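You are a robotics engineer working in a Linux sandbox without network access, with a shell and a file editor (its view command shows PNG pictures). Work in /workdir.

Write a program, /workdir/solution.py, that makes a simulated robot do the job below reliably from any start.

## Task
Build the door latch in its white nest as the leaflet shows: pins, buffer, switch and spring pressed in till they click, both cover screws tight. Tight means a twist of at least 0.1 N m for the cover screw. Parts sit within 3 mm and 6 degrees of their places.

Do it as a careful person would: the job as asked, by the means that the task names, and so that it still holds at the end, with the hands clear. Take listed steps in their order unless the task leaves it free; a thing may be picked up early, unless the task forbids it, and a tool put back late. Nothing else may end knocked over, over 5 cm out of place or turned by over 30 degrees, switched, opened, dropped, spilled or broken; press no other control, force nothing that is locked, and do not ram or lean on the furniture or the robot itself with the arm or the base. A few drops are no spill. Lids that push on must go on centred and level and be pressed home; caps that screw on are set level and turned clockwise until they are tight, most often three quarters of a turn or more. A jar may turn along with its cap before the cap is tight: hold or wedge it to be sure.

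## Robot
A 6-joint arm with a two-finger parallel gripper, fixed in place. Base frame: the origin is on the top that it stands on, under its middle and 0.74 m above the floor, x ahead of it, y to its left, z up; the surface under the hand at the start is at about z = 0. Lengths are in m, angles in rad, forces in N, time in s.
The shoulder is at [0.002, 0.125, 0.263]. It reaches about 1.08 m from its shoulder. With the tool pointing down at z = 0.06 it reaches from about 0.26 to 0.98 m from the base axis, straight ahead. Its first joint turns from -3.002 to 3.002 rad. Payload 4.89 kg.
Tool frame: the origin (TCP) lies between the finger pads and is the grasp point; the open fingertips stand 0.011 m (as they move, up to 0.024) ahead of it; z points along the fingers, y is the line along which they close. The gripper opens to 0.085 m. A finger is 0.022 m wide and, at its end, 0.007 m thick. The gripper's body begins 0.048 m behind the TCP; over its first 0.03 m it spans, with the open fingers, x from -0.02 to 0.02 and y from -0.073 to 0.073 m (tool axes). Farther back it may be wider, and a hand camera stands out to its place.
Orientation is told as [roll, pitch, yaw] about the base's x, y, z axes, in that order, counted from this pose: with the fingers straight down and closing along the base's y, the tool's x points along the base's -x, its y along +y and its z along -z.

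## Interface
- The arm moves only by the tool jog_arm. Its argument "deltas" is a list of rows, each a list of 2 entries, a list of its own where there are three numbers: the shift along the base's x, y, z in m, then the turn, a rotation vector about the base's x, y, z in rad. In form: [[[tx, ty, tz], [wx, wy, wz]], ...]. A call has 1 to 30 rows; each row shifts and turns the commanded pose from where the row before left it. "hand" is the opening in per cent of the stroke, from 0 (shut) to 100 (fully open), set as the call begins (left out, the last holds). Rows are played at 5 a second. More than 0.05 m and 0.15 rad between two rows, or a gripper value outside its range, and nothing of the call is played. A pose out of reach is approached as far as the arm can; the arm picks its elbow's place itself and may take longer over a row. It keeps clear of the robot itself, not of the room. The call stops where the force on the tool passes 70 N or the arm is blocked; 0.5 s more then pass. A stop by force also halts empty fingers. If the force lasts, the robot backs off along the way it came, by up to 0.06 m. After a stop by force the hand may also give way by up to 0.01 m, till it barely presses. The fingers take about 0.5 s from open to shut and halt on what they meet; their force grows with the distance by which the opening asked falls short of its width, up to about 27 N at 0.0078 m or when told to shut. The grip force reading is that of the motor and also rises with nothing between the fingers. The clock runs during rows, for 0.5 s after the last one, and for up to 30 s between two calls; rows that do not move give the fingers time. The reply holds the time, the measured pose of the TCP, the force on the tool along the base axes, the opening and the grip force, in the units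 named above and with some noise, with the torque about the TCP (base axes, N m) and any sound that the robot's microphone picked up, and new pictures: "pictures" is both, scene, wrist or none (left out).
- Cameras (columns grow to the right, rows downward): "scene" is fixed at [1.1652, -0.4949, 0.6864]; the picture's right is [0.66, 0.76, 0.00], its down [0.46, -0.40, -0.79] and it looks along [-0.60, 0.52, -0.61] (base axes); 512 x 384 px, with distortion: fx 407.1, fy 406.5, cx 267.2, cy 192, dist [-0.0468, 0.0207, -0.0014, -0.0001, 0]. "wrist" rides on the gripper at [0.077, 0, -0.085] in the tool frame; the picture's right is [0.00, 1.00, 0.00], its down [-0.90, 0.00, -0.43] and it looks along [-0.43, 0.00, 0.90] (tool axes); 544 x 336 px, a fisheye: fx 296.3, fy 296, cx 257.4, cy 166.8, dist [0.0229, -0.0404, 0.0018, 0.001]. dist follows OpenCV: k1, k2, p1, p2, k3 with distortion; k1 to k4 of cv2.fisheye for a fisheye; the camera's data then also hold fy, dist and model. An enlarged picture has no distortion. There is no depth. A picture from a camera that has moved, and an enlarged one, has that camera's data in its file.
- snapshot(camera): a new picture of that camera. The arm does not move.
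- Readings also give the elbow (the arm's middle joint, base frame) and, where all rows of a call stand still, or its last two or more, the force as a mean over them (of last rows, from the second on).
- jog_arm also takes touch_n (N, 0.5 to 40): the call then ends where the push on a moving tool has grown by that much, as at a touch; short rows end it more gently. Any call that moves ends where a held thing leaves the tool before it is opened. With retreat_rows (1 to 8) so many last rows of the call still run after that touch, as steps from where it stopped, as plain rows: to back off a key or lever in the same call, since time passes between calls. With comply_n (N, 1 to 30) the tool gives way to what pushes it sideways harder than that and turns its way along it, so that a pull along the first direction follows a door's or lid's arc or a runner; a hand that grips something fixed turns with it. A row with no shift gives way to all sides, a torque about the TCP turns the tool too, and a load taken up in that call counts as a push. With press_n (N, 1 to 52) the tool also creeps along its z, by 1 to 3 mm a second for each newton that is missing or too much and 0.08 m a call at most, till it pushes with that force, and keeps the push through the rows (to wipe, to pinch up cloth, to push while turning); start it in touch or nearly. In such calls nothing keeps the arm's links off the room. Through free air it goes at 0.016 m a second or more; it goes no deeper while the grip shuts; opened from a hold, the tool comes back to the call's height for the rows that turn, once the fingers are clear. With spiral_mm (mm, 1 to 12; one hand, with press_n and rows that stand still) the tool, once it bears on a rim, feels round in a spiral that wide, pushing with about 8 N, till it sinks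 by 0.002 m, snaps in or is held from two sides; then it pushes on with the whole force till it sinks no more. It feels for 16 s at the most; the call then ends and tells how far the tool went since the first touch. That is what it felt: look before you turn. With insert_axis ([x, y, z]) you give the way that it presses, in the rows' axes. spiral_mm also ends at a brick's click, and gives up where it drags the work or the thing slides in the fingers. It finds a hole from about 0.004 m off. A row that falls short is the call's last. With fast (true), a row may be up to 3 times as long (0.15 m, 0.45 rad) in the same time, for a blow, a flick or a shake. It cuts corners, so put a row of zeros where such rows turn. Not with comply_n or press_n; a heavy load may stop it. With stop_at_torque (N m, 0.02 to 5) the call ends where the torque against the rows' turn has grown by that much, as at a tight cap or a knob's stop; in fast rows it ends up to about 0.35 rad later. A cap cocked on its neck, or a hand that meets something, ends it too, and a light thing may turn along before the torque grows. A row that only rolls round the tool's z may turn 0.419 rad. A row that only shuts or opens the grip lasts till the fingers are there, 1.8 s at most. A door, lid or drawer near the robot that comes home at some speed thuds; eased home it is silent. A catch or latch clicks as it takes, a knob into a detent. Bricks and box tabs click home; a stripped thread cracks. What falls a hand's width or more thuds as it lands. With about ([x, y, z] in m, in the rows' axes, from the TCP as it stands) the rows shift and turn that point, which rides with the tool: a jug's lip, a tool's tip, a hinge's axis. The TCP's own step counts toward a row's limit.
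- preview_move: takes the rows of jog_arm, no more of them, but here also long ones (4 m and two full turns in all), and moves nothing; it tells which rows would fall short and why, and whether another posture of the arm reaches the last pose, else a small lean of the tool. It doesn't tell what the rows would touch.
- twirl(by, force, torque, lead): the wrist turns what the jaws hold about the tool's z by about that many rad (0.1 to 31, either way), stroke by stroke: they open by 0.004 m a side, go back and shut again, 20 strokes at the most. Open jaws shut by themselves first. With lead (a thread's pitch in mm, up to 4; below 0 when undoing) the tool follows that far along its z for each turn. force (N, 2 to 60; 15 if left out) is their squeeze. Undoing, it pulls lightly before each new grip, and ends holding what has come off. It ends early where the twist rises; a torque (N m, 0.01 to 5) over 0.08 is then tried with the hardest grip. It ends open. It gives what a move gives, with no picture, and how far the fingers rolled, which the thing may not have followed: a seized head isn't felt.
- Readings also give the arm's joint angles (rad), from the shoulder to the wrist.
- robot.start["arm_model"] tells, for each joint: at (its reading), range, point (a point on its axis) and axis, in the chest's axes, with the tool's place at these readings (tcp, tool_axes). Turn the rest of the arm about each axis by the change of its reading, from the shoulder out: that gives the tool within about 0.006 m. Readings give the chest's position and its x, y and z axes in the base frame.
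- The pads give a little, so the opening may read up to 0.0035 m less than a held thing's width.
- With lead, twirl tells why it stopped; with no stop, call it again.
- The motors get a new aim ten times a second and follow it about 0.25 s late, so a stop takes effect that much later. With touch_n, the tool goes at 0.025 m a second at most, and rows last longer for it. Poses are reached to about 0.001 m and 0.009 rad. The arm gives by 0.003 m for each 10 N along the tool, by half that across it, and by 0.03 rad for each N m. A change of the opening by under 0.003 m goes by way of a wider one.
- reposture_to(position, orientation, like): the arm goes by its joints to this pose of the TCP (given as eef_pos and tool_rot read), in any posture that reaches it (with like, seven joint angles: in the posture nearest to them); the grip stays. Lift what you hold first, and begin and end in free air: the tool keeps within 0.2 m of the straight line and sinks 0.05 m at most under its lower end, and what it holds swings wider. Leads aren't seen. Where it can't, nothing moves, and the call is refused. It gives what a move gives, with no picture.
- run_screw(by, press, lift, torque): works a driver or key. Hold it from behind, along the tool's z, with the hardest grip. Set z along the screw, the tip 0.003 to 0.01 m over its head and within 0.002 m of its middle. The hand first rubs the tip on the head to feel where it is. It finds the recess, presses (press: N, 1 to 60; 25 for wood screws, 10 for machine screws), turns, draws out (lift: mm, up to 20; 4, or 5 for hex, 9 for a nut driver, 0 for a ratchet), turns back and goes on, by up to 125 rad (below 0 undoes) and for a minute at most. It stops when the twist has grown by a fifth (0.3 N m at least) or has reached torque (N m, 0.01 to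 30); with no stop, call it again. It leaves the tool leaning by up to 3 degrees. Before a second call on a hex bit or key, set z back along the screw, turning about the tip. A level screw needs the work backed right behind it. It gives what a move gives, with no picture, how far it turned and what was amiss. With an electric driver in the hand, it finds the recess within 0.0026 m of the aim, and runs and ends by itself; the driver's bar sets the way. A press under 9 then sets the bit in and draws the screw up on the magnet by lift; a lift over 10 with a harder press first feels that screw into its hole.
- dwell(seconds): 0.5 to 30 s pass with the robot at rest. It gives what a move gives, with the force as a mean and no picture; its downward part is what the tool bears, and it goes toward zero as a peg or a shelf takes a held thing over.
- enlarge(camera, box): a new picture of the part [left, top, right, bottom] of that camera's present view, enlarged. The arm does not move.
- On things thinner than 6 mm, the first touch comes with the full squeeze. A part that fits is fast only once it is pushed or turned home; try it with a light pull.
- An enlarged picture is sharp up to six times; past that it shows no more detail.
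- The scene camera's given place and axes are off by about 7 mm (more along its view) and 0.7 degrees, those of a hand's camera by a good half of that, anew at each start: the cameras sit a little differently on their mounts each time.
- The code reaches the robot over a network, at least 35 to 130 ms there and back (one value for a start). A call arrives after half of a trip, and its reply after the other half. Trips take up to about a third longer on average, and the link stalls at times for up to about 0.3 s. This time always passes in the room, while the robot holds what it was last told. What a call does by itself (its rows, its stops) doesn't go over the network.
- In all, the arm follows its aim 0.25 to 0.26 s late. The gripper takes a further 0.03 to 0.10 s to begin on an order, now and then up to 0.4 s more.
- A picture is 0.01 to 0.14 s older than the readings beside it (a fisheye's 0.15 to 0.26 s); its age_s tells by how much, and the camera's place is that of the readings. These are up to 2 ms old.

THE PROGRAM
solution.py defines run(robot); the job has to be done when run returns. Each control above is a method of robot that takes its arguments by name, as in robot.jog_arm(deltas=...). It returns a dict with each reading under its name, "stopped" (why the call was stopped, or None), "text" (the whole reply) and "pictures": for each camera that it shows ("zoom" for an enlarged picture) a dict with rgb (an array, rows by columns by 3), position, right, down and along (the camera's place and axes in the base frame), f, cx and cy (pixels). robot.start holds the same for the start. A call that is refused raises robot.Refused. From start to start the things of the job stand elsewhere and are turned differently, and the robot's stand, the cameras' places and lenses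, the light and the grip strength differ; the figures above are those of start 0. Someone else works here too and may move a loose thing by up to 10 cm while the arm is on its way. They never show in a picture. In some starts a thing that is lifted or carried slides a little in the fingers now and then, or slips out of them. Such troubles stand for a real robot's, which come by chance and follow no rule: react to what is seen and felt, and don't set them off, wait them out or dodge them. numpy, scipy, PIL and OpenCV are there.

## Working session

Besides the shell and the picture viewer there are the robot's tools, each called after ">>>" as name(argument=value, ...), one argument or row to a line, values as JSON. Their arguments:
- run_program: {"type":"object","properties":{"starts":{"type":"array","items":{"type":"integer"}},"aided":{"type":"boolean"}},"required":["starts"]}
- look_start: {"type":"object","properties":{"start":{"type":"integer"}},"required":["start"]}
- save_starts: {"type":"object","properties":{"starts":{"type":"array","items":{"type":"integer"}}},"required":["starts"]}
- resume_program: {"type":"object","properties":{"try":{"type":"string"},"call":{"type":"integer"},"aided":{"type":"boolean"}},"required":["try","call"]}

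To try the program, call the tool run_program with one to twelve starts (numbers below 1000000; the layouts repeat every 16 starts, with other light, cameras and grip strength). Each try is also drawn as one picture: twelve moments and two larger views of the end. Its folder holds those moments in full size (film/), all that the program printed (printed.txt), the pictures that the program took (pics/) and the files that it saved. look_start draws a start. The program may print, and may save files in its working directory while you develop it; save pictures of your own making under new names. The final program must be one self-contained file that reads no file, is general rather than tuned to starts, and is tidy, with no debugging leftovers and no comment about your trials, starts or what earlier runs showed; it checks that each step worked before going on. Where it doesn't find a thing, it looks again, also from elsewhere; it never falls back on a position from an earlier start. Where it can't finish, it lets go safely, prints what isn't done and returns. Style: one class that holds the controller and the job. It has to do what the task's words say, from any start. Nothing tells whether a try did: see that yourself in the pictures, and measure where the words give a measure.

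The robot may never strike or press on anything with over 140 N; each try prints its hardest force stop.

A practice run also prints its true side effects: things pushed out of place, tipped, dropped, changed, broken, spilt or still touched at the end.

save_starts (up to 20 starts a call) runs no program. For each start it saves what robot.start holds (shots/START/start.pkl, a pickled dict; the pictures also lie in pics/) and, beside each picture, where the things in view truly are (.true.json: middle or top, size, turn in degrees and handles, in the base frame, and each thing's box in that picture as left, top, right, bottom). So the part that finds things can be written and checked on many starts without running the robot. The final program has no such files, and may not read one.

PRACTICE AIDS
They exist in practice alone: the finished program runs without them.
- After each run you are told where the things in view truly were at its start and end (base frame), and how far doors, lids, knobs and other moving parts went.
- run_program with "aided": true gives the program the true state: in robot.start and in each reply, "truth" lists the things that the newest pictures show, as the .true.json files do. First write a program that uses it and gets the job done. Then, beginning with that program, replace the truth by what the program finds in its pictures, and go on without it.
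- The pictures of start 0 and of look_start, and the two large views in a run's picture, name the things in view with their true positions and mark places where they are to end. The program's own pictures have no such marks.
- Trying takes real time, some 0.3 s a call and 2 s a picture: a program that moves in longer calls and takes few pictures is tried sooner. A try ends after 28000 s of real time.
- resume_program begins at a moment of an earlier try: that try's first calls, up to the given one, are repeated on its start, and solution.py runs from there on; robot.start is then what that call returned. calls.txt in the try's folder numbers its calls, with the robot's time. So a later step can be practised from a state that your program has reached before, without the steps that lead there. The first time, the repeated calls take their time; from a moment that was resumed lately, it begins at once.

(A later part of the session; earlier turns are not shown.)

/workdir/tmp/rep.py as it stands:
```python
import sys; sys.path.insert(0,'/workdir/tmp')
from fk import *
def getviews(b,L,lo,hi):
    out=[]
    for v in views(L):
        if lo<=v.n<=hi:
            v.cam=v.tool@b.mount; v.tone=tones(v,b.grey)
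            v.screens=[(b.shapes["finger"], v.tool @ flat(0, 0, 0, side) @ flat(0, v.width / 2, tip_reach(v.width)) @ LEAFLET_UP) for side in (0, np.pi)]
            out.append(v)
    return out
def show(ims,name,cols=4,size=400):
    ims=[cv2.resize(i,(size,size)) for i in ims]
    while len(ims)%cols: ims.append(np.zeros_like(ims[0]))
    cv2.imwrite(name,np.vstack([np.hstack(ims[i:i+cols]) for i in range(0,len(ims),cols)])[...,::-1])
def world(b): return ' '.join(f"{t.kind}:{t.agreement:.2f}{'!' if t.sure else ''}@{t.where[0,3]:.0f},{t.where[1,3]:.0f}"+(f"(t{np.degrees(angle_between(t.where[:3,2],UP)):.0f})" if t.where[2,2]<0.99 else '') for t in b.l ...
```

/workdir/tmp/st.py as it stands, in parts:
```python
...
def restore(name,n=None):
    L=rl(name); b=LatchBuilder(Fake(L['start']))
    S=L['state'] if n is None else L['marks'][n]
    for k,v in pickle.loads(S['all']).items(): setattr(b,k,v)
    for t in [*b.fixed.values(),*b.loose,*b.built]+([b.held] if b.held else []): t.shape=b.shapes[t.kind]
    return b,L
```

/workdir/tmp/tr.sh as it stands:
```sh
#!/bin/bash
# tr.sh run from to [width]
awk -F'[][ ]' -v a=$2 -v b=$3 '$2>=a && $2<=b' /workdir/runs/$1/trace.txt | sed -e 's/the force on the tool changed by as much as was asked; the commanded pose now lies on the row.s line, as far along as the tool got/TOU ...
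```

```bash
cd /workdir; cat src/geom.py
```

```text
import contextlib
import functools
import itertools
from types import SimpleNamespace as Bag

import cv2
import numpy as np
from scipy.ndimage import binary_erosion
from scipy.spatial import ConvexHull, cKDTree
from scipy.spatial.transform import Rotation

# ---------------------------------------------------------------------------
# Poses.  Lengths are in mm throughout; a pose is a 4 x 4 matrix.
# ---------------------------------------------------------------------------

UP = np.array([0.0, 0.0, 1.0])


def pose(shift=(0, 0, 0), turn=(0, 0, 0)):
    """The pose with this shift and this rotation vector."""
    m = np.eye(4)
    m[:3, :3] = cv2.Rodrigues(np.array(turn, float))[0]
    m[:3, 3] = shift
    return m


def flat(x, y, z=0.0, yaw=0.0):
    return pose((x, y, z), (0, 0, yaw))


def inv(m):
    out = np.eye(4)
    out[:3, :3] = m[:3, :3].T
    out[:3, 3] = -m[:3, :3].T @ m[:3, 3]
    return out


def apply(m, points):
    return np.asarray(points, float) @ m[:3, :3].T + m[:3, 3]


def rotvec(m):
    return Rotation.from_matrix(m[:3, :3]).as_rotvec()


def unit(v):
    v = np.asarray(v, float)
    return v / np.maximum(np.linalg.norm(v, axis=-1, keepdims=True), 1e-9)


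def wrap(angle):
    return (angle + np.pi) % (2 * np.pi) - np.pi


def heading(v):
    return np.arctan2(v[1], v[0])


def angle_between(a, b):
    return np.arccos(np.clip(unit(a) @ unit(b), -1, 1))


def remoteness(a, b):
    """How far two poses are apart, with a radian counted as 100 mm."""
    return np.linalg.norm((a - b)[:3, 3]) + 100 * np.linalg.norm(rotvec(a @ inv(b)))


def shifted(m, shift):
    """The pose m, moved along the base's axes."""
    return pose(shift) @ m


def turned(m, turn, about):
    """The pose m, turned by a rotation vector (base axes) about a point."""
    return pose(about) @ pose(turn=turn) @ pose(-np.asarray(about, float)) @ m


# ---------------------------------------------------------------------------
# Shapes: solids made of prisms and turned pieces, with the edges they show.
# ---------------------------------------------------------------------------

FACETS = 32


def ring(x, y, radius, first=0.0, last=360.0, count=FACETS):
    angles = np.radians(np.linspace(first, last, count, endpoint=last - first != 360))
    return [(x + radius * np.cos(a), y + radius * np.sin(a)) for a in angles]


def prism(outline, low, high, holes=(), seen=True):
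    """An upright prism with round holes (x, y, radius); unseen ones only hide others."""
    points = np.array(outline, float)
    if cv2.contourArea(points.astype(np.float32), True) < 0:
        points = points[::-1]
    return Bag(outline=points, low=low, high=high, holes=holes, profile=None, seen=seen)


def block(x0, x1, y0, y1, low, high, holes=(), seen=True):
    return prism([(x0, y0), (x1, y0), (x1, y1), (x0, y1)], low, high, holes, seen)


def lathe(x, y, profile, bore=0.0):
    """A turned piece; its profile is a list of (radius, z) from the bottom up."""
    profile = np.array(profile, float)
    return Bag(outline=np.array(ring(x, y, profile[:, 0].max())), low=profile[0, 1], high=profile[-1, 1],
               holes=[(x, y, bore)] if bore else [], profile=profile, centre=(x, y), seen=True)


def piece_edges(piece):
    """The edges of one piece as (from, to, normal of one face, normal of the other)."""
    edges = []

    def band(lower, upper, below, above):
        """The faces between two loops; below and above are the next faces' normals."""
        sides = unit(np.cross(np.roll(lower, -1, 0) - lower, upper - lower))
        for i, side in enumerate(sides):
            j = (i + 1) % len(lower)
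            edges.append((lower[i], upper[i], sides[i - 1], side))
            edges.append((lower[i], lower[j], np.broadcast_to(below, sides.shape)[i], side))
            if above is not None:
                edges.append((upper[i], upper[j], above, side))
        return sides

    def loop(outline, z):
        return np.column_stack([outline, np.full(len(outline), z)])

    if piece.profile is None:
        band(loop(piece.outline, piece.low), loop(piece.outline, piece.high), -UP, UP)
    else:
        loops = [loop(ring(*piece.centre, radius), z) for radius, z in piece.profile]
        below = -UP
        for k in range(len(loops) - 1):
            below = band(loops[k], loops[k + 1], below, UP if k == len(loops) - 2 else None)
    for x, y, radius in piece.holes:
        outline = ring(x, y, radius)[::-1]
        band(loop(outline, piece.low), loop(outline, piece.high), -UP, UP)
    return edges


def height_maps(pieces, cell):
    """The lowest and highest z of the solid over each cell of a grid."""
    corners = np.vstack([p.outline for p in pieces])
    origin = corners.min(0) - 2
    nx, ny = np.ceil((corners.max(0) + 2 + cell - origin) / cell).astype(int)
    xs, ys = np.meshgrid(origin[0] + cell * np.arange(nx), origin[1] + cell * np.arange(ny))
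    low, high = np.full((ny, nx), 1e3, np.float32), np.full((ny, nx), -1e3, np.float32)
    for piece in pieces:
        layers = []
        if piece.profile is None:
            mask = np.zeros((ny, nx), np.uint8)
            cv2.fillPoly(mask, [np.round((piece.outline - origin) / cell * 16).astype(np.int32)], 1, shift=4)
            layers.append((cv2.erode(mask, np.ones((3, 3), np.uint8)) > 0, piece.low, piece.high))
        else:
            radii = np.hypot(xs - piece.centre[0], ys - piece.centre[1])
            for a, b in zip(piece.profile, piece.profile[1:]):
                layers += [(radii < r - cell, z, z) for r, z in np.linspace(a, b, 6)]
        for mask, bottom, top in layers:
            for x, y, radius in piece.holes:
                mask = mask & (np.hypot(xs - x, ys - y) > radius + cell)
            low[mask] = np.minimum(low[mask], bottom)
            high[mask] = np.maximum(high[mask], top)
    return origin, low, high


def solid(*pieces, spacing=1.0):
    """Joins pieces and samples their edges about every `spacing` mm."""
    cell = max(0.25, spacing / 6)
    origin, low, high = height_maps(pieces, cell)
    shape = Bag(origin=origin, cell=cell, spacing=spacing, low=low, high=high, pieces=pieces)
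    rows, corners = [], []
    for piece in pieces:
        owed = 0.5
        for a, b, n1, n2 in piece_edges(piece):
            corners.append(a)
            share = np.linalg.norm(b - a) / spacing
            count = int(owed + share)
            owed += share - count
            if piece.seen:
                rows += [np.r_[a + (b - a) * (k + 0.5) / count, unit(b - a), n1, n2] for k in range(count)]
    rows = np.array(rows)
    shape.points, shape.tangents, shape.n1, shape.n2 = (rows[:, k:k + 3] for k in (0, 3, 6, 9))
    shape.sharp = np.sum(shape.n1 * shape.n2, 1) < 0.85
    corners = np.array(corners)
    shape.hull = corners[ConvexHull(corners).vertices]
    shape.middle = (corners.min(0) + corners.max(0)) / 2
    shape.radius = np.linalg.norm(shape.hull - shape.middle, axis=1).max()
    step = max(1.0, 1.6 * spacing)
    lattice = np.stack(np.meshgrid(*[np.arange(a - step / 2, b + step, step)
                                     for a, b in zip(corners.min(0), corners.max(0))], indexing="ij"), -1)
    filled = inside(shape, lattice)
    shape.centre = lattice[filled].mean(0)
    cloud = np.vstack([shape.points, lattice[filled & ~binary_erosion(filled)]])
    shape.cloud = cloud[np.unique(np.floor(cloud / step), axis=0, return_index=True)[1]]
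    shape.round = all(p.profile is not None and p.centre == (0, 0) for p in pieces)
    if shape.round:
        shape.centre[:2] = 0
    return shape


def cells_of(shape, points):
    cells = np.round((points[..., :2] - shape.origin) / shape.cell).astype(int)
    return np.clip(cells[..., 1], 0, shape.low.shape[0] - 1), np.clip(cells[..., 0], 0, shape.low.shape[1] - 1)


def top_of(shape, points):
    return shape.high[cells_of(shape, points)]


def inside(shape, points):
    cells = cells_of(shape, points)
    return (points[..., 2] > shape.low[cells] + 0.1) & (points[..., 2] < shape.high[cells] - 0.1)


RAY_STEPS = np.r_[0.4:3:0.4, 3:16:0.8, 16:70:1.5]


def hidden(shape, points, eye):
    """Which points the shape hides from the eye (all in the shape's frame)."""
    rays = unit(eye - points)
    along = np.clip(np.sum((shape.middle - points) * rays, 1), 0, RAY_STEPS[-1])
    near = np.linalg.norm(points + along[:, None] * rays - shape.middle, axis=1) < shape.radius
    if near.any():
        near[near] = inside(shape, points[near, None] + rays[near, None] * RAY_STEPS[:, None]).any(1)
    return near


def visible_edges(shape, where, eye, others=()):
    """The edge samples that an eye sees of a shape: points, tangents (shape's frame), on the outline."""
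    local_eye = apply(inv(where), eye)
    rays = local_eye - shape.points
    front1, front2 = np.sum(shape.n1 * rays, 1) > 0, np.sum(shape.n2 * rays, 1) > 0
    outline = front1 != front2
    chosen = np.flatnonzero(outline | (front1 & front2 & shape.sharp))
    chosen = chosen[~hidden(shape, shape.points[chosen], local_eye)]
    for other, other_where in others:
        back = inv(other_where)
        chosen = chosen[~hidden(other, apply(back @ where, shape.points[chosen]), apply(back, eye))]
    return shape.points[chosen], shape.tangents[chosen], outline[chosen]


def resting_poses(shape):
    """The poses in which a shape can lie on the plane z = 0, the most upright first."""
    planes = ConvexHull(shape.hull).equations
    feet = shape.centre - (planes[:, :3] @ shape.centre + planes[:, 3])[:, None] * planes[:, :3]
    downs = []
    for down in sorted(planes[(feet @ planes[:, :3].T + planes[:, 3]).max(1) < 0.01, :3], key=lambda n: n[2]):
        down = np.array([-np.hypot(*down[:2]), 0, down[2]]) if shape.round else down
        if all(angle_between(down, other) > 0.12 for other in downs):
            downs.append(down)
    poses = [pose(turn=unit(np.cross(down, -UP) + (0, -1e-6, 0)) * angle_between(down, -UP)) for down in downs]
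    return [shifted(p, (0, 0, -apply(p, shape.hull)[:, 2].min())) for p in poses]


def box_gap(points, low, high):
    """The distance from a box to the nearest of the points."""
    outside = np.maximum(np.maximum(low - points[:, :3], points[:, :3] - high), 0)
    return np.min(np.sqrt(np.einsum("ij,ij->i", outside, outside)) - points[:, 3], initial=99.0)


def line_gap(points, a, b):
    """The distance from the line between a and b to the nearest of the points."""
    rays = points[:, :3] - a
    rays -= np.clip(rays @ (b - a) / max((b - a) @ (b - a), 1e-9), 0, 1)[:, None] * (b - a)
    return np.min(np.linalg.norm(rays, axis=1) - points[:, 3], initial=999.0)
```

```bash
cd /workdir; cat src/vision.py; cat tmp/fk.py; cat tmp/base.py; cat tmp/ed.py
```

```text
from geom import *

# ---------------------------------------------------------------------------
# Pictures: projection, colours and the fit of a shape to a picture's edges.
# ---------------------------------------------------------------------------


def make_view(picture):
    """A picture with its camera; `img` is the square root of its light, which evens out contrast."""
    u, _, vt = np.linalg.svd(np.array([picture["right"], picture["down"], picture["along"]], float).T)
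    cam = pose(np.array(picture["position"], float) * 1000)
    cam[:3, :3] = u @ vt
    rgb = np.ascontiguousarray(picture["rgb"], np.uint8)
    img = cv2.GaussianBlur(np.sqrt(rgb.astype(np.float32) + 8) * 16, (0, 0), 0.9)
    return Bag(rgb=rgb, img=img, cam=cam, f=np.array([picture["f"], picture.get("fy", picture["f"])]),
               c=np.array([picture["cx"], picture["cy"]]), model=picture.get("model"),
               dist=picture.get("dist"), tool=None, screens=[], free=np.ones(rgb.shape[:2], np.float32))


def project(view, points):
    local = apply(inv(view.cam), points)
    xy = local[..., :2] / np.maximum(local[..., 2:], 1.0)
    r = np.linalg.norm(xy, axis=-1, keepdims=True) + 1e-9
    if view.model == "fisheye":
        t = np.arctan(r)
        xy = xy / r * t * (1 + sum(k * t ** (2 * i + 2) for i, k in enumerate(view.dist)))
    elif view.model == "radial":
        r = np.minimum(r, 1.2)
        xy = xy * (1 + view.dist[0] * r ** 2 + view.dist[1] * r ** 4)
    return xy * view.f + view.c


def on_plane(view, pixels, z):
    """Where the rays through these pixels of an enlarged picture meet the height z."""
    xy = (np.asarray(pixels, float) - view.c) / view.f
    rays = np.concatenate([xy, np.ones_like(xy[..., :1])], -1) @ view.cam[:3, :3].T
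    return view.cam[:3, 3] + rays * (z - view.cam[2, 3]) / np.minimum(rays[..., 2:], -1e-3)


def pixels_per_mm(view, point):
    return view.f[0] / max(apply(inv(view.cam), point)[2], 1.0)


def in_picture(view, uv, margin=3):
    h, w = view.rgb.shape[:2]
    return (uv[..., 0] > margin) & (uv[..., 1] > margin) & (uv[..., 0] < w - 1 - margin) & (uv[..., 1] < h - 1 - margin)


def sample(image, uv):
    uv = uv.astype(np.float32)
    return cv2.remap(image, uv[..., 0], uv[..., 1], cv2.INTER_LINEAR, borderMode=cv2.BORDER_REPLICATE)


def plan_grid(origin, half_x, half_y, step):
    """Points in the x-y plane of the pose `origin`, as a picture's rows and columns."""
    xs, ys = np.meshgrid(np.arange(-half_x, half_x + 1e-6, step), np.arange(-half_y, half_y + 1e-6, step))
    return apply(origin, np.dstack([xs, ys, np.zeros_like(xs)]))


def table_colour(views):
    return np.median(np.vstack([view.rgb[::4, ::4].reshape(-1, 3) for view in views]), 0)


def tones(view, grey):
    """Each pixel against the table, in logarithms: brightness, red over green and green over blue."""
    ratio = np.log((cv2.GaussianBlur(view.rgb.astype(np.float32), (0, 0), 0.8) + 4) / (grey + 4)).astype(np.float32)
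    return np.dstack([ratio.mean(2), ratio[..., 0] - ratio[..., 1], ratio[..., 1] - ratio[..., 2]])


def likeness(tone, hue):
    """How near each pixel is to a hue, from 0 to 1; without a hue, to the warm white of nest and paper."""
    if hue is None:
        return np.interp(tone[..., 1] + tone[..., 2], (0, 0.06, 0.17, 0.25), (0, 1, 1, 0)) * np.interp(
            tone[..., 0], (-0.3, 0.25), (0, 1))
    return np.clip(1.5 - 2.2 * np.linalg.norm(tone[..., 1:] - hue, axis=2) / np.linalg.norm(hue), 0, 1)


def locate(maps, inner, outer, centre, span, step, yaws):
    """The pose on the table at which (view, measure) maps are high at the inner points and low at the outer."""
    marks = np.vstack([inner, outer])
    weights = np.r_[np.full(len(inner), 1 / len(inner)), np.full(len(outer), -1 / len(outer))]
    reach, pad = int(span / step), int(np.linalg.norm(marks[:, :2], axis=1).max() / step) + 1
    layers = {}
    for z in set(marks[:, 2]):
        grid = plan_grid(flat(centre[0], centre[1], z), (reach + pad) * step, (reach + pad) * step, step)
        total, count = 0, 0
        for view, measure in maps:
            uv = project(view, grid)
            seen = in_picture(view, uv)
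            total, count = total + sample(measure.astype(np.float32), uv) * seen, count + seen
        layers[z] = total / (count + 0.7)
    best, size = (-np.inf, None), 2 * reach + 1
    for yaw in yaws:
        cells = np.round(apply(flat(0, 0, 0, yaw), marks)[:, :2] / step).astype(int) + pad
        score = sum(w * layers[z][i:i + size, j:j + size] for (j, i), z, w in zip(cells, marks[:, 2], weights))
        i, j = np.unravel_index(score.argmax(), score.shape)
        if score[i, j] > best[0]:
            best = (score[i, j], flat(centre[0] + (j - reach) * step, centre[1] + (i - reach) * step, 0, yaw))
    return best


def patch(half_x, half_y, z):
    """Points all over a level rectangle."""
    return np.array([(x, y, z) for x in np.linspace(-half_x, half_x, 7) for y in np.linspace(-half_y, half_y, 5)])


def rim(half_x, half_y, z):
    """Points round a level rectangle."""
    points = patch(half_x, half_y, z)
    return points[(np.abs(points[:, :2]) > (0.99 * half_x, 0.99 * half_y)).any(1)]


def find_edges(view, uv, normals, reach):
    """The offset along each normal of the likeliest edge within reach (pixels), and its strength."""
    steps = np.arange(-int(reach) - 2, int(reach) + 3)
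    line = uv[:, None] + normals[:, None] * steps[:, None]
    aside = normals[:, None, ::-1] * (2, -2)
    profile = (sample(view.img, line) + sample(view.img, line + aside) + sample(view.img, line - aside)) / 3
    slope = np.linalg.norm(profile[:, 2:] - profile[:, :-2], axis=2) / 2
    peaks = (slope[:, 1:-1] >= slope[:, :-2]) & (slope[:, 1:-1] > slope[:, 2:])
    merit = peaks * np.sqrt(slope[:, 1:-1]) * np.exp(-0.5 * (steps[2:-2] / (0.6 * reach)) ** 2)
    rows, best = np.arange(len(uv)), merit.argmax(1) + 1
    a, b, c = slope[rows, best - 1], slope[rows, best], slope[rows, best + 1]
    offset = steps[best + 1] + np.clip(0.5 * (a - c) / np.minimum(a - 2 * b + c, -1e-6), -0.5, 0.5)
    along = np.linalg.norm(sample(view.img, (uv + normals * offset[:, None])[:, None] + aside / 2)
                           - sample(view.img, (uv + normals * offset[:, None])[:, None] - aside / 2), axis=2)[:, 0] / 2
    return offset, np.maximum(b - along, 0) * (merit.max(1) > 0)


def edge_terms(view, shape, where, reach, others=()):
    """For each visible edge sample: its place, its misfit in mm, the misfit's gradient and its weight."""
    points, tangents, outline = visible_edges(shape, where, view.cam[:3, 3], [*others, *view.screens])
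    points = apply(where, points)
    uv = project(view, points)
    run = project(view, points + 0.3 * tangents @ where[:3, :3].T) - uv
    scale = pixels_per_mm(view, apply(where, shape.middle))
    keep = in_picture(view, uv) & (np.linalg.norm(run, axis=1) > 0.05 * scale)
    if keep.sum() < 8:
        return None
    points, uv, normals, outline = points[keep], uv[keep], unit(run[keep])[:, ::-1] * (-1, 1), outline[keep]
    reach_px = max(2.5, reach * scale)
    offset, strength = find_edges(view, uv, normals, reach_px)
    gradient = np.stack([np.sum((project(view, points + step) - uv) * normals, 1) for step in np.eye(3) * 0.1], 1) * 10
    clear = np.clip((strength - 0.7) / 3, 0, 1)
    weight = clear * np.where(outline, 1, 0.5) / (1 + (offset / (0.4 * reach_px)) ** 2) ** 2
    noise = max(0.8, 0.15 * scale) / scale
    agrees = np.clip((strength - 0.5) / 1.5, 0, 1) * (np.abs(offset) < max(1.3, 0.4 * scale))
    return Bag(points=points, misfit=offset / scale, gradient=gradient / scale, agrees=agrees, outline=outline,
               weight=weight / noise ** 2 * min(1, 60 / len(weight)))


def motion_terms(terms, axes):
    """How the misfits change with a small shift and turn in the frame `axes`."""
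    rotation = axes[:3, :3]
    return np.hstack([terms.gradient @ rotation, np.cross(terms.points - axes[:3, 3], terms.gradient) @ rotation])


def nudge(where, axes, step):
    return axes @ pose(step[:3], step[3:]) @ inv(axes) @ where


def fit(shape, where, views, slack, reaches=(2, 1.5, 1, 0.7, 0.5, 0.5), axes=None, others=(), anchor=None):
    """Moves a shape onto the pictures' edges; gives its pose, the share of its edges that agree and their weight.

    `slack` tells how far it may shift along and turn about the `axes` (the base's if none) from `anchor`."""
    anchor = where if anchor is None else anchor
    frame = np.eye(4) if axes is None else axes.copy()
    stiffness = 1 / np.square(slack)
    found = []
    for reach in reaches:
        frame[:3, 3] = apply(where, shape.middle)
        away = np.r_[frame[:3, 3] - apply(anchor, shape.middle), rotvec(where @ inv(anchor))]
        normal, rhs = np.diag(stiffness), -stiffness * (away.reshape(2, 3) @ frame[:3, :3]).ravel()
        found = [t for t in (edge_terms(view, shape, where, reach, others) for view in views) if t]
        for terms in found:
            jacobian = motion_terms(terms, frame)
            normal += jacobian.T @ (jacobian * terms.weight[:, None])
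            rhs += jacobian.T @ (terms.weight * terms.misfit)
        where = nudge(where, frame, np.linalg.solve(normal, rhs))
    if not found:
        return Bag(where=where, agreement=0.0, evidence=-99.0)
    lengths = np.concatenate([np.where(t.outline, 1, 0.4) for t in found]) * shape.spacing
    agreement = float(np.concatenate([t.agrees for t in found]) @ lengths / lengths.sum())
    return Bag(where=where, agreement=agreement, evidence=(agreement - 0.45) * lengths.sum() / len(found))


def fit_with_camera(shape, where, views, mount, given, slack):
    """Fits a shape and the hand camera's mount together; gives both and the share of edges that agree."""
    anchor = where
    stiffness = 1 / np.square(np.r_[slack, 6, 6, 6, 0.012, 0.012, 0.012])
    for reach in (15, 12, 10, 8, 6, 4, 3, 2, 1.5, 1.5, 1, 1):
        frame, off = pose(apply(where, shape.middle)), inv(given) @ mount
        away = np.r_[frame[:3, 3] - apply(anchor, shape.middle), rotvec(where @ inv(anchor)), off[:3, 3], rotvec(off)]
        normal, rhs, agrees = np.diag(stiffness), -stiffness * away, [0.0]
        for view in views:
            view.cam = view.tool @ mount
            terms = edge_terms(view, shape, where, reach)
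            if terms:
                jacobian = np.hstack([motion_terms(terms, frame), -motion_terms(terms, view.cam)])
                normal += jacobian.T @ (jacobian * terms.weight[:, None])
                rhs += jacobian.T @ (terms.weight * terms.misfit)
                agrees += list(terms.agrees)
        step = np.linalg.solve(normal, rhs)
        where, mount = nudge(where, frame, step[:6]), mount @ pose(step[6:9], step[9:])
    return Bag(where=where, mount=mount, agreement=float(np.mean(agrees)))


def edge_field(view, grid):
    """How clear an edge is at each point of a grid, times the cosine and sine of twice its direction."""
    uv = project(view, grid)
    scale = pixels_per_mm(view, grid.mean((0, 1))) * np.linalg.norm(grid[0, 1] - grid[0, 0])
    plan = sample(cv2.GaussianBlur(view.img, (0, 0), 0.4 * scale), uv)
    gx, gy = cv2.Sobel(plan, cv2.CV_32F, 1, 0) / 8, cv2.Sobel(plan, cv2.CV_32F, 0, 1) / 8
    xx, yy, xy = (gx * gx).sum(2), (gy * gy).sum(2), (gx * gy).sum(2)
    strength = np.sqrt(xx + yy)
    ridge = np.clip(2.5 * (strength / (cv2.GaussianBlur(strength, (0, 0), 2.5) + 0.5) - 0.8), 0, 1)
    clear = np.clip((strength - 0.8) / 4, 0, 1) * ridge * in_picture(view, uv) * sample(view.free, uv) / (xx + yy + 1e-6)
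    return cv2.GaussianBlur(np.dstack([clear * (xx - yy), clear * 2 * xy]).astype(np.float32), (0, 0), 0.8)


def match(shape, poses, views, centre, span, step, level=None):
    """Slides a shape in each of its poses over the table, up to `span` from the centre.

    Gives the best place of each pose with its score, best first.  With a level, only the edges at that
    height count, which look the same from everywhere."""
    poses = [shifted(p, (np.asarray(centre) - apply(p, shape.middle)) * (1, 1, 0)) for p in poses]
    height = apply(poses[0], shape.middle)[2] if level is None else level
    reach, size = int(span / step), int(shape.radius * (1.5 if level is None else 1.05) / step) + 2
    grid = plan_grid(flat(centre[0], centre[1], height), (reach + size) * step, (reach + size) * step, step)
    fields = [edge_field(view, grid) for view in views]
    found = []
    for where in poses:
        score = np.zeros((2 * reach + 1, 2 * reach + 1), np.float32)
        for view, field in zip(views, fields):
            eye = view.cam[:3, 3]
            if level is None:
                points, tangents, outline = visible_edges(shape, where, eye)
            else:
                chosen = shape.sharp & (np.abs(apply(where, shape.points)[:, 2] - level) < 0.5)
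                points, tangents, outline = shape.points[chosen], shape.tangents[chosen], chosen[chosen]
            ends = apply(where, np.array([points, points + 0.3 * tangents]))
            ends = (eye + (ends - eye) * (height - eye[2]) / (ends[..., 2:] - eye[2]))[..., :2]
            run = ends[1] - ends[0]
            weight = np.where(outline, 1, 0.5) * np.linalg.norm(run, axis=1)
            twice = 2 * np.arctan2(run[:, 1], run[:, 0])
            cells = np.clip(np.round((ends[0] - centre[:2]) / step).astype(int) + size, 0, 2 * size)
            template = np.zeros((2 * size + 1, 2 * size + 1, 2), np.float32)
            np.add.at(template, (cells[:, 1], cells[:, 0]),
                      -np.column_stack([np.cos(twice), np.sin(twice)]) * (weight / weight.sum())[:, None])
            score += cv2.matchTemplate(field, template, cv2.TM_CCORR) / len(views)
        i, j = np.unravel_index(score.argmax(), score.shape)
        found.append((float(score[i, j]), shifted(where, ((j - reach) * step, (i - reach) * step, 0))))
    return sorted(found, key=lambda item: -item[0])


def spun(rest, count):
    """A resting pose turned to `count` headings."""
    return [flat(0, 0, 0, yaw) @ rest for yaw in np.arange(count) * 2 * np.pi / count]


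def silhouette(view, shape, where, margin):
    """The pixels that a shape covers, and those within `margin` mm of it."""
    mask = np.zeros(view.rgb.shape[:2], np.uint8)
    for piece in shape.pieces:
        low, high = (apply(where, np.column_stack([piece.outline, np.full(len(piece.outline), z)]))
                     for z in (piece.low, piece.high))
        depth = apply(inv(view.cam), np.vstack([low, high]))[:, 2]
        if depth.max() > 30:
            low, high = (np.clip(project(view, p), -20000, 20000).round().astype(np.int32) for p in (low, high))
            for face in [low, high, *np.stack([low, np.roll(low, 1, 0), np.roll(high, 1, 0), high], 1)]:
                cv2.fillPoly(mask, [face], 1)
    scale = view.f[0] / np.linalg.norm(apply(where, shape.middle) - view.cam[:3, 3])
    return cv2.distanceTransform(1 - mask, cv2.DIST_L2, 3) <= margin * scale


def drawn_edges(view, shape, where, margin):
    """The pixels within `margin` mm of the edges that a shape shows."""
    mask = np.ones(view.rgb.shape[:2], np.uint8)
    uv = project(view, apply(where, visible_edges(shape, where, view.cam[:3, 3])[0]))
    columns, rows = uv[in_picture(view, uv, 0)].round().astype(int).T
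    mask[rows, columns] = 0
    return cv2.distanceTransform(mask, cv2.DIST_L2, 3) <= margin * pixels_per_mm(view, apply(where, shape.middle))


def busy_spots(view):
    """The places with much fine detail in the free part of a picture, as (strength, pixel); shadows have little."""
    scale = pixels_per_mm(view, on_plane(view, np.array(view.rgb.shape[1::-1]) / 2, 0))
    light = np.log(view.rgb.astype(np.float32).mean(2) + 20)
    fine, coarse = (cv2.GaussianBlur(light * view.free, (0, 0), mm * scale)
                    / (cv2.GaussianBlur(view.free, (0, 0), mm * scale) + 1e-6) for mm in (0.7, 1.8))
    detail = fine - coarse
    strength = np.sqrt(cv2.GaussianBlur(detail ** 2 * view.free, (0, 0), 3.5 * scale))
    peaks = strength == cv2.dilate(strength, np.ones((int(14 * scale) | 1,) * 2, np.uint8))
    return [(strength[i, j], np.array([j, i])) for i, j in np.argwhere(peaks & (strength > 0.025))]
import sys; sys.path.insert(0,'/workdir/tmp')
from st import *
def fk(start,q):
    m=start['arm_model']; P=np.array(m['point'])*1000+np.array(start['chest position'])*1000; A=np.array(m['axis']); q0=np.array(m['at'])
    T=np.eye(4); pts=[]; axes=[]
    for i in range(len(q)):
        pts.append(apply(T,P[i])); axes.append(T[:3,:3]@A[i])
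        T=T@turned(np.eye(4),A[i]*(q[i]-q0[i]),P[i])
    tcp=apply(T,(np.array(m['tcp'])+start['chest position'])*1000)
    return np.array(pts),np.array(axes),tcp
def toolof(r):
    t=pose(np.array(r['eef_pos'])*1000); t[:3,:3]=Rotation.from_euler('xyz',r['tool_rot']).as_matrix()@FINGERS_DOWN[:3,:3]; return t
import numpy as np, pickle, json
from scipy.spatial.transform import Rotation as Rot
from PIL import Image
R0=np.diag([-1.,1.,-1.])
def rpy2R(r): return Rot.from_euler('xyz',r).as_matrix()@R0
class B:
    def __init__(s,robot):
        s.r=robot; s.last=robot.start; s.p=np.array(robot.start['eef_pos'],float); s.R=rpy2R(robot.start['tool_rot']); s.log=[]
    def upd(s,o):
        s.last=o; s.p=np.array(o['eef_pos'],float); s.R=rpy2R(o['tool_rot']); return o
    def go(s,p,R=None,hand=None,step=0.05,tries=1,settle=0,**k):
        R=s.R if R is None else R
        p=np.array(p,float)
        for it in range(tries):
            d=p-s.p; w=Rot.from_matrix(R@s.R.T).as_rotvec()
            n=int(max(1,np.ceil(np.linalg.norm(d)/(step*.98)),np.ceil(np.linalg.norm(w)/0.147)))
            rows=[[list(d/n),list(w/n)]]*n+[[[0,0,0],[0,0,0]]]*settle
            while rows:
                if hand is not None: k['hand']=hand
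                o=s.upd(s.r.jog_arm(deltas=rows[:30],**k)); rows=rows[30:]
                if o['stopped']: print('STOP',o['stopped']); return o
            if np.linalg.norm(p-s.p)>0.005: print('SHORT',p,[l for l in o['text'].split('\n') if l.split(':')[0] not in ('clock','tool_rot','ft_force','torque','width','grasp_force','elbow','chest position','chest axes')])
        return s.last
    def zoom(s,cam,box,name):
        o=s.r.enlarge(camera=cam,box=box); z=o['pictures']['zoom']
        s.log.append((name,z,o.get('truth'),s.last['eef_pos'],s.last['tool_rot']))
        return z
    def snap(s,cam,name):
        o=s.r.snapshot(camera=cam); z=o['pictures'][cam]
        s.log.append((name,z,o.get('truth'),s.last['eef_pos'],s.last['tool_rot']))
        return z
    def save(s): pickle.dump(s.log,open('log.pkl','wb'))
import cv2
CAMP=np.array([0.077,0,-0.085]); A=np.arctan2(0.4305,0.9026)
def Rz(a): return Rot.from_euler('z',a).as_matrix()
def Ry(a): return Rot.from_euler('y',a).as_matrix()
def lookpose(t,az,tilt,dist):
    R=Rz(az)@Ry(A-tilt)@R0
    along=R@np.array([-np.sin(A),0,np.cos(A)])
    c=np.array(t)-dist*along
    return c-R@CAMP,R
def box(size,u=257.4,v=166.8):
    return [int(u-size/2),int(v-size/2),int(u+size/2),int(v+size/2)]
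def sub(path,*pairs):
    s=open(path).read()
    for a,b in zip(pairs[::2],pairs[1::2]):
        assert s.count(a)==1,(s.count(a),a)
        s=s.replace(a,b)
    open(path,'w').write(s)
def redef(path,name,text):
    import re
    s=open(path).read()
    m=re.search(r'^( *)def '+name+r'\(.*?\n(?=\n+(?:\1(?:def |@|# -)|[A-Za-z#@]))',s+'\n\nX',re.S|re.M)
    assert m,name
    s=s[:m.start()]+text.strip('\n')+('\n' if text.strip() else '')+s[m.end()+(0 if text.strip() else 1):]
    open(path,'w').write(s)
```

```bash
cd /workdir; ls -la --time-style=full-iso runs | tail -14; for s in 20 23 30; do echo == $s; tmp/tr.sh 036_start$s 0 9999 220 | grep -v "^\[[0-9]* [0-9]*s\]  .*TOUCH" | grep -v "MARK\|sits True\|set_in True\|engage\|stroke False" | tail -32; done
```

```text
drwxr-xr-x  4 agent agent 4096 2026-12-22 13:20:14.357709849 +0000 034_start3
drwxr-xr-x  4 agent agent 4096 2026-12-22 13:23:36.249718365 +0000 034_start6
drwxr-xr-x  4 agent agent 4096 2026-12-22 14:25:31.337875061 +0000 035_start1
drwxr-xr-x  4 agent agent 4096 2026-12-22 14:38:52.829908866 +0000 035_start10
drwxr-xr-x  4 agent agent 4096 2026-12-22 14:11:46.181840257 +0000 035_start5
drwxr-xr-x  4 agent agent 4096 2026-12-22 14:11:48.601840359 +0000 035_start9
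drwxr-xr-x  4 agent agent 4096 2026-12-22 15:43:31.074072444 +0000 036_start20
drwxr-xr-x  4 agent agent 4096 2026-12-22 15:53:49.134098513 +0000 036_start23
drwxr-xr-x  4 agent agent 4096 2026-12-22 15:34:48.422050400 +0000 036_start24
drwxr-xr-x  4 agent agent 4096 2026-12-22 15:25:45.882027516 +0000 036_start25
drwxr-xr-x  4 agent agent 4096 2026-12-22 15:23:47.486022523 +0000 036_start27
drwxr-xr-x  4 agent agent 4096 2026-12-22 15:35:27.322052040 +0000 036_start29
drwxr-xr-x  4 agent agent 4096 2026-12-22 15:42:38.214070215 +0000 036_start30
drwxr-xr-x  4 agent agent 4096 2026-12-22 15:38:03.854058643 +0000 036_start31
== 20
[321 678s]  {press_n: 7, spiral_mm: 2.5} | went: [-0.0003, -0.0004, -0.0002] / row 3: SANK F [0.7, 0.4, 0.0] w 0.0105
[321 678s] lower True -0.11 -0.01 -0.50 /-0.4 0.1 0.1; [0.7 0.4 0. ] False 
[326 689s] inspect -0.38 -0.00 -0.63 /0.2 0.0 -0.0; {centre: [0.652, 0.098, 0.047], yaw: -119.0, tilt: 0, foot_top_z: [0.039, 0.055]} 
[326 689s] install DONE screw real 1086 cpu 118 cpu2
[330 698s] find_block 956.92 145.27 6.00 /-0.0 -0.0 18.8; {centre: [0.957, 0.145, 0.055]} 
[334 708s] close_on True 42.0 42 -0.30 -0.60 0.11 /-0.1 0.4 0.0; 
[336 712s] take_driver None 
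[336 712s] free_turn 548.05 97.93 50.16 /0.0 0.0 150.0; 4.71 
[338 718s] look_at_hold -2.28 0.08 0.12 /-0.0 -0.7 -0.0; 0.9 
[342 724s] look_at_hold -0.01 0.04 -0.04 /-0.0 -0.0 -0.0; 0.86 
[342 724s] gauge_tip 24.73 0.12 190.20 /-0.1 -172.7 0.1; 
[362 763s] look_at_hold 0.48 0.02 0.01 /-0.0 -0.2 -0.0; 0.89 
[389 817s]  {fast: True, stop_at_torque: 0.1} | row 4: the torque grew by the amount asked F [-0.4, -0.5, -3.4] w 0.042
[393 823s] stroke True 0.44 -1.86 -2.73 /-0.4 -0.3 -77.3; 1.35 0.31 [-0.9  0.4  9.2] 
[394 824s] drive None 
[394 824s] free_turn 652.05 97.80 50.16 /0.0 0.0 150.0; 4.71 
[396 828s] look_at_hold 0.32 -0.21 0.09 /0.1 -0.3 0.0; 0.9 
[400 835s] look_at_hold 0.15 -0.02 -0.16 /-0.0 0.1 0.1; 0.84 
[400 835s] gauge_tip 25.76 -0.09 190.78 /-0.0 -173.0 -0.0; 
[412 860s] look_at_hold 0.61 0.11 -0.09 /-0.0 -0.0 0.0; 0.92 
[433 896s] move True 13 (0.7, 0.7, 1.5)
[444 913s] look_at_hold 0.65 0.06 -0.04 /-0.0 -0.1 0.0; 0.9 
[458 942s]  {fast: True, stop_at_torque: 0.1} | row 3: the torque grew by the amount asked F [1.4, -1.0, -2.8] w 0.042
[461 946s] stroke True 0.63 -1.09 -2.80 /-0.3 -0.3 -49.9; 0.87 0.252 [-0.7  0.1  7.7] 
[462 947s] drive None 
[466 955s] travel failed 246.57 297.49 330.71 /107.7 129.7 -13.4;
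[466 955s] travel failed 288.09 298.49 330.71 /129.7 110.0 -16.1;
[517 1063s] find_block UNFINISHED the screwdrivers block was not found
[517 1063s] return_driver UNFINISHED the screwdrivers block was not found
[569 1176s] find_block UNFINISHED the screwdrivers block was not found
[569 1176s] return_driver UNFINISHED the screwdrivers block was not found
[570 1176s] END real 1941 cpu 143
== 23
[509 1138s] move True 8 (0.6, 0.6, 0.45)
[511 1140s] close_on True 10.8 11 -0.23 0.35 0.10 /0.0 -0.1 0.1; 
[512 1142s] pick True 10.8 
[512 1142s] free_turn 651.83 147.95 40.09 /0.0 -0.0 165.0; 4.71 
[515 1149s] look_at_hold -0.32 0.20 0.00 /-0.3 -1.1 -0.0; 0.86 
[524 1164s]  {press_n: 7, spiral_mm: 2.5} | went: [0.0, -0.0005, -0.0003] / row 3: SANK F [1.1, 1.8, 0.4] w 0.0108
[524 1164s] lower True -0.35 0.33 -0.69 /-0.6 0.3 -0.1; [1.1 1.8 0.4] False 
[529 1176s] inspect -0.43 -0.18 -0.90 /0.1 -0.5 -0.0; {centre: [0.652, 0.148, 0.047], yaw: 72.0, tilt: 0, foot_top_z: [0.039, 0.055]} 
[529 1176s] install DONE screw real 1596 cpu 244 cpu2
[533 1185s] find_block 930.47 225.72 6.00 /0.0 0.0 14.6; {centre: [0.931, 0.226, 0.055]} 
[543 1202s] close_on True 41.9 42 0.30 -0.03 -0.58 /0.1 0.2 -0.0; 
[545 1206s] take_driver None 
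[545 1206s] free_turn 547.83 148.01 50.09 /0.0 0.0 165.0; 4.71 
[547 1212s] look_at_hold -1.63 0.51 0.06 /-0.1 -0.5 0.1; 0.9 
[551 1218s] look_at_hold -0.14 0.04 -0.12 /-0.0 -0.0 -0.1; 0.88 
[551 1218s] gauge_tip 24.69 0.55 190.99 /0.1 -172.5 0.2; 
[580 1289s]  {fast: True, stop_at_torque: 0.1} | row 8: the torque grew by the amount asked F [-0.2, -0.7, -1.6] w 0.0419
[583 1294s] stroke True -1.12 -0.65 -2.77 /-0.4 -0.0 -127.5; 2.23 0.26 [-1.5 -0.7  8. ] 
[584 1295s] drive None 
[584 1295s] free_turn 651.83 147.95 50.09 /0.0 0.0 165.0; 4.71 
[586 1300s] look_at_hold 0.02 0.34 0.16 /-0.1 -0.8 -0.1; 0.87 
[590 1306s] look_at_hold -0.00 -0.04 -0.10 /0.0 0.0 0.0; 0.82 
[590 1306s] gauge_tip 24.74 0.85 191.32 /-0.0 -173.3 0.4; 
[614 1360s] look_at_hold 0.17 0.33 0.09 /-0.1 -0.5 0.0; 0.81 
[632 1392s]  {fast: True, stop_at_torque: 0.1} | row 3: the torque grew by the amount asked F [0.3, 0.8, -2.1] w 0.0419
[635 1396s] stroke True 0.65 -0.70 -2.90 /0.1 -0.5 -50.0; 0.87 0.242 [-0.7  0.7  9.7] 
[636 1397s] drive None 
[691 1513s] find_block UNFINISHED the screwdrivers block was not found
[691 1513s] return_driver UNFINISHED the screwdrivers block was not found
[743 1624s] find_block UNFINISHED the screwdrivers block was not found
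[743 1624s] return_driver UNFINISHED the screwdrivers block was not found
[744 1624s] END real 2390 cpu 267
== 30
[532 1057s]  {} | stops so far: 1, the hardest at 70 N F [-1.0, -0.4, -2.6] w 0.0421
[534 1062s]  {} | stops so far: 1, the hardest at 70 N F [0.9, 0.2, -3.0] w 0.0421
[536 1066s]  {} | stops so far: 1, the hardest at 70 N F [0.2, -0.1, -3.2] w 0.0421
[538 1071s]  {} | stops so far: 1, the hardest at 70 N F [-0.2, -0.1, -1.9] w 0.0421
[540 1071s] travel failed 165.00 325.86 313.71 /108.9 128.1 -14.1;
[540 1071s] travel failed 206.65 324.98 313.71 /130.7 108.3 -16.9;
[540 1071s] travel failed 245.49 309.90 313.71 /149.2 84.9 -19.3;
[540 1071s] travel failed 56.69 317.67 284.82 /53.9 145.2 -12.6;
[540 1071s] travel failed 102.08 354.33 284.82 /79.0 134.9 -18.4;
[540 1071s] travel failed 157.26 373.25 284.82 /102.5 120.6 -23.9;
[540 1071s] travel failed 165.00 325.86 313.71 /108.9 128.1 -14.1;
[540 1071s] travel failed 206.65 324.98 313.71 /130.7 108.3 -16.9;
[540 1071s] travel failed 245.49 309.90 313.71 /149.2 84.9 -19.3;
[540 1071s] travel failed 56.69 317.67 284.82 /53.9 145.2 -12.6;
[540 1071s] travel failed 102.08 354.33 284.82 /79.0 134.9 -18.4;
[540 1071s] travel failed 157.26 373.25 284.82 /102.5 120.6 -23.9;
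[541 1081s]  {} | stops so far: 1, the hardest at 70 N F [-0.4, -0.2, -3.4] w 0.0421
[543 1084s]  {} | stops so far: 1, the hardest at 70 N F [1.2, 0.6, -3.7] w 0.0421
[545 1088s]  {} | stops so far: 1, the hardest at 70 N F [-0.2, 0.4, -4.2] w 0.0421
[547 1093s]  {} | stops so far: 1, the hardest at 70 N F [0.5, 0.2, -3.2] w 0.0421
[549 1096s]  {} | stops so far: 1, the hardest at 70 N F [0.7, 0.4, -3.4] w 0.0421
[551 1101s]  {} | stops so far: 1, the hardest at 70 N F [0.5, 1.1, -3.3] w 0.0421
[553 1104s]  {} | stops so far: 1, the hardest at 70 N F [-0.1, -0.6, -2.9] w 0.0421
[555 1110s]  {} | stops so far: 1, the hardest at 70 N F [0.4, 0.1, -3.1] w 0.0421
[557 1110s] find_block UNFINISHED the screwdrivers block was not found
[557 1110s] return_driver UNFINISHED the screwdrivers block was not found
[558 1114s]  {} | stops so far: 1, the hardest at 70 N F [0.7, 0.7, -2.1] w 0.0421
[559 1118s]  {} | heard: thud, thud / stops so far: 1, the hardest at 70 N / row 15: the held thing left the tool F [1.1, 0.6, -0.2] w 0.0001
[559 1118s] find_block SLIPPED 434.56 169.99 0.00 /0.0 0.0 -48.6; 438.90 152.60 335.10 /71.5 157.8 -1.1;
[559 1118s] return_driver SLIPPED 434.56 169.99 0.00 /0.0 0.0 -48.6; 438.90 152.60 335.10 /71.5 157.8 -1.1;
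[560 1120s]  {} | stops so far: 1, the hardest at 70 N F [0.1, 1.3, 0.1] w 0.0001
[561 1120s] END real 1769 cpu 105
```

```bash
cd /workdir; tmp/tr.sh 036_start30 0 9999 200 | grep -v "^\[[0-9]* [0-9]*s\]  .*TOUCH" | grep -v "MARK\|sits True\|set_in True\|engage\|stroke False" | grep -n "" | sed -n '/find_block/,$p' | head -50 | cut -c1-220; cat runs/036_start30/printed.txt
```

```text
231:[331 655s] find_block 926.00 326.82 6.00 /0.0 -0.0 7.3; {centre: [0.926, 0.326, 0.055]} 
232:[332 659s]  {} | stops so far: 1, the hardest at 70 N F [0.0, 0.4, 0.8] w 0.0643
233:[333 663s]  {touch_n: 4} | stops so far: 1, the hardest at 70 N F [0.5, -0.9, 0.1] w 0.0643
234:[334 664s]  {touch_n: 6} | stops so far: 1, the hardest at 70 N F [-0.2, -0.1, -0.1] w 0.0643
235:[335 665s]  {touch_n: 6} | stops so far: 1, the hardest at 70 N F [-0.2, -0.3, -0.1] w 0.0643
236:[336 667s]  {} | stops so far: 1, the hardest at 70 N F [-0.5, 0.3, -0.4] w 0.0421
237:[337 668s]  {} | stops so far: 1, the hardest at 70 N F [0.4, 0.1, -0.6] w 0.0421
238:[337 668s] close_on True 42.1 42 -0.02 0.38 0.18 /0.3 -0.3 0.1; 
239:[338 671s]  {} | stops so far: 1, the hardest at 70 N F [0.6, 1.2, -2.8] w 0.0421
240:[339 672s]  {} | stops so far: 1, the hardest at 70 N F [0.1, -0.9, -2.5] w 0.0421
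241:[339 672s] take_driver None 
242:[339 672s] free_turn 547.72 248.09 50.11 /0.0 0.0 180.0; 4.71 
243:[340 679s]  {} | stops so far: 1, the hardest at 70 N F [0.6, -0.5, -2.8] w 0.0421
244:[341 679s] look_at_hold -0.46 -0.13 -0.09 /-0.0 -0.0 -0.2; 0.88 
245:[343 684s]  {press_n: 5} | stops so far: 1, the hardest at 70 N F [-0.6, -0.9, 3.2] w 0.0421
246:[344 685s]  {} | stops so far: 1, the hardest at 70 N F [0.3, -0.4, -2.9] w 0.0421
247:[345 685s] look_at_hold -0.12 -0.14 -0.07 /0.1 -0.0 0.0; 0.92 
248:[345 685s] gauge_tip 39.38 -0.27 187.61 /-0.3 -168.0 -0.1; 
249:[346 687s]  {touch_n: 6} | stops so far: 1, the hardest at 70 N F [-0.4, -0.3, -3.6] w 0.0421
250:[347 689s]  {press_n: 7} | stops so far: 1, the hardest at 70 N F [-2.2, 0.1, 3.4] w 0.0421
251:[348 693s]  {fast: True, stop_at_torque: 0.1} | stops so far: 1, the hardest at 70 N F [-1.6, -0.9, 4.4] w 0.0421
252:[349 696s]  {fast: True} | stops so far: 1, the hardest at 70 N F [-0.2, -0.5, -3.9] w 0.0421
253:[350 698s]  {touch_n: 6} | stops so far: 1, the hardest at 70 N F [0.2, -0.6, -2.7] w 0.0421
254:[351 699s]  {touch_n: 6} | stops so far: 1, the hardest at 70 N F [0.7, -0.4, -3.2] w 0.0421
255:[352 700s]  {touch_n: 6} | stops so far: 1, the hardest at 70 N F [0.2, 0.0, -3.6] w 0.0421
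256:[353 701s]  {touch_n: 6} | stops so far: 1, the hardest at 70 N F [-0.5, 0.1, -2.9] w 0.0421
257:[354 702s]  {touch_n: 6} | stops so far: 1, the hardest at 70 N F [0.0, -0.1, -3.6] w 0.0421
258:[355 704s]  {press_n: 7} | stops so far: 1, the hardest at 70 N F [-1.0, 1.0, 0.9] w 0.0421
259:[356 708s]  {fast: True, stop_at_torque: 0.1} | stops so far: 1, the hardest at 70 N F [0.0, -2.9, -0.2] w 0.0421
260:[357 711s]  {fast: True} | stops so far: 1, the hardest at 70 N F [-0.1, -0.6, -2.6] w 0.0421
261:[358 713s]  {touch_n: 6} | stops so far: 1, the hardest at 70 N F [-0.7, 0.0, -2.7] w 0.0421
262:[359 714s]  {press_n: 7} | stops so far: 1, the hardest at 70 N F [-2.3, -0.3, 2.9] w 0.0421
263:[360 718s]  {fast: True, stop_at_torque: 0.1} | stops so far: 1, the hardest at 70 N F [-0.3, -2.1, -1.3] w 0.0421
264:[361 722s]  {fast: True} | stops so far: 1, the hardest at 70 N F [-0.6, -0.9, -3.1] w 0.0421
265:[362 723s]  {touch_n: 6} | stops so far: 1, the hardest at 70 N F [-0.4, -0.1, -4.0] w 0.0421
266:[363 724s]  {touch_n: 6} | stops so far: 1, the hardest at 70 N F [0.4, 0.3, -3.0] w 0.0421
267:[364 726s]  {touch_n: 6} | stops so far: 1, the hardest at 70 N F [-0.2, -0.5, -2.9] w 0.0421
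268:[365 727s]  {touch_n: 6} | stops so far: 1, the hardest at 70 N F [-0.1, 0.8, -2.9] w 0.0421
269:[366 728s]  {touch_n: 6} | stops so far: 1, the hardest at 70 N F [0.5, 0.0, -3.2] w 0.0421
270:[367 729s]  {touch_n: 6} | stops so far: 1, the hardest at 70 N F [-0.4, 0.1, -2.6] w 0.0421
271:[368 731s]  {press_n: 7} | stops so far: 1, the hardest at 70 N F [-1.3, -0.1, 4.5] w 0.0421
272:[369 732s]  {} | stops so far: 1, the hardest at 70 N F [0.1, -0.5, -2.7] w 0.0421
273:[370 732s] look_at_hold 1.34 0.24 0.02 /-0.0 -0.1 0.3; 0.87 
274:[371 734s]  {touch_n: 6} | stops so far: 1, the hardest at 70 N F [0.0, -0.3, -3.7] w 0.0421
275:[372 736s]  {touch_n: 6} | stops so far: 1, the hardest at 70 N F [0.5, 0.3, -3.2] w 0.0421
276:[373 737s]  {touch_n: 6} | stops so far: 1, the hardest at 70 N F [-1.1, -0.9, -3.6] w 0.0421
277:[374 738s]  {press_n: 7} | stops so far: 1, the hardest at 70 N F [-1.5, -0.2, 2.2] w 0.0421
278:[375 742s]  {fast: True, stop_at_torque: 0.1} | stops so far: 1, the hardest at 70 N F [1.4, -1.8, 2.0] w 0.0421
279:[376 746s]  {fast: True} | stops so far: 1, the hardest at 70 N F [-0.6, 0.9, -3.5] w 0.0421
280:[377 747s]  {touch_n: 6} | stops so far: 1, the hardest at 70 N F [-0.8, 0.2, -3.8] w 0.0421
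Stopped, as the screwdriver's block was not found. Not done: tightening the screws, clearing away.
```

```bash
cd /workdir; cat tmp/st.py; cat > tmp/u1.py <<'E'
import sys; sys.path.insert(0,'/workdir/tmp')
from rep import *
ims=[]
for run,lo,hi in (('036_start20',327,330),('036_start20',463,466),('036_start23',530,533),('036_start23',637,641)):
    b,L=restore(run,None)
    V=getviews(b,L,lo,hi)
    print(run,[v.n for v in V],[v.cam[:3,3].round() for v in V])
    ims+=[v.rgb for v in V[:2]]
show(ims,'tmp/a.png',4,380)
E
python3 tmp/u1.py
```

```text
from dv import *
import ctrl
from ctrl import *
class Fake:
    def __init__(s,start): s.start=start
def restore(name,n=None):
    L=rl(name); b=LatchBuilder(Fake(L['start']))
    S=L['state'] if n is None else L['marks'][n]
    for k,v in pickle.loads(S['all']).items(): setattr(b,k,v)
    for t in [*b.fixed.values(),*b.loose,*b.built]+([b.held] if b.held else []): t.shape=b.shapes[t.kind]
    return b,L
036_start20 [328, 330] [array([745., 111., 374.]), array([822., 312., 373.])]
036_start20 [464, 466] [array([745., 112., 374.]), array([821., 312., 373.])]
036_start23 [531, 533] [array([722., 173., 375.]), array([781., 379., 374.])]
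036_start23 [638, 640] [array([723., 172., 376.]), array([780., 379., 373.])]
```

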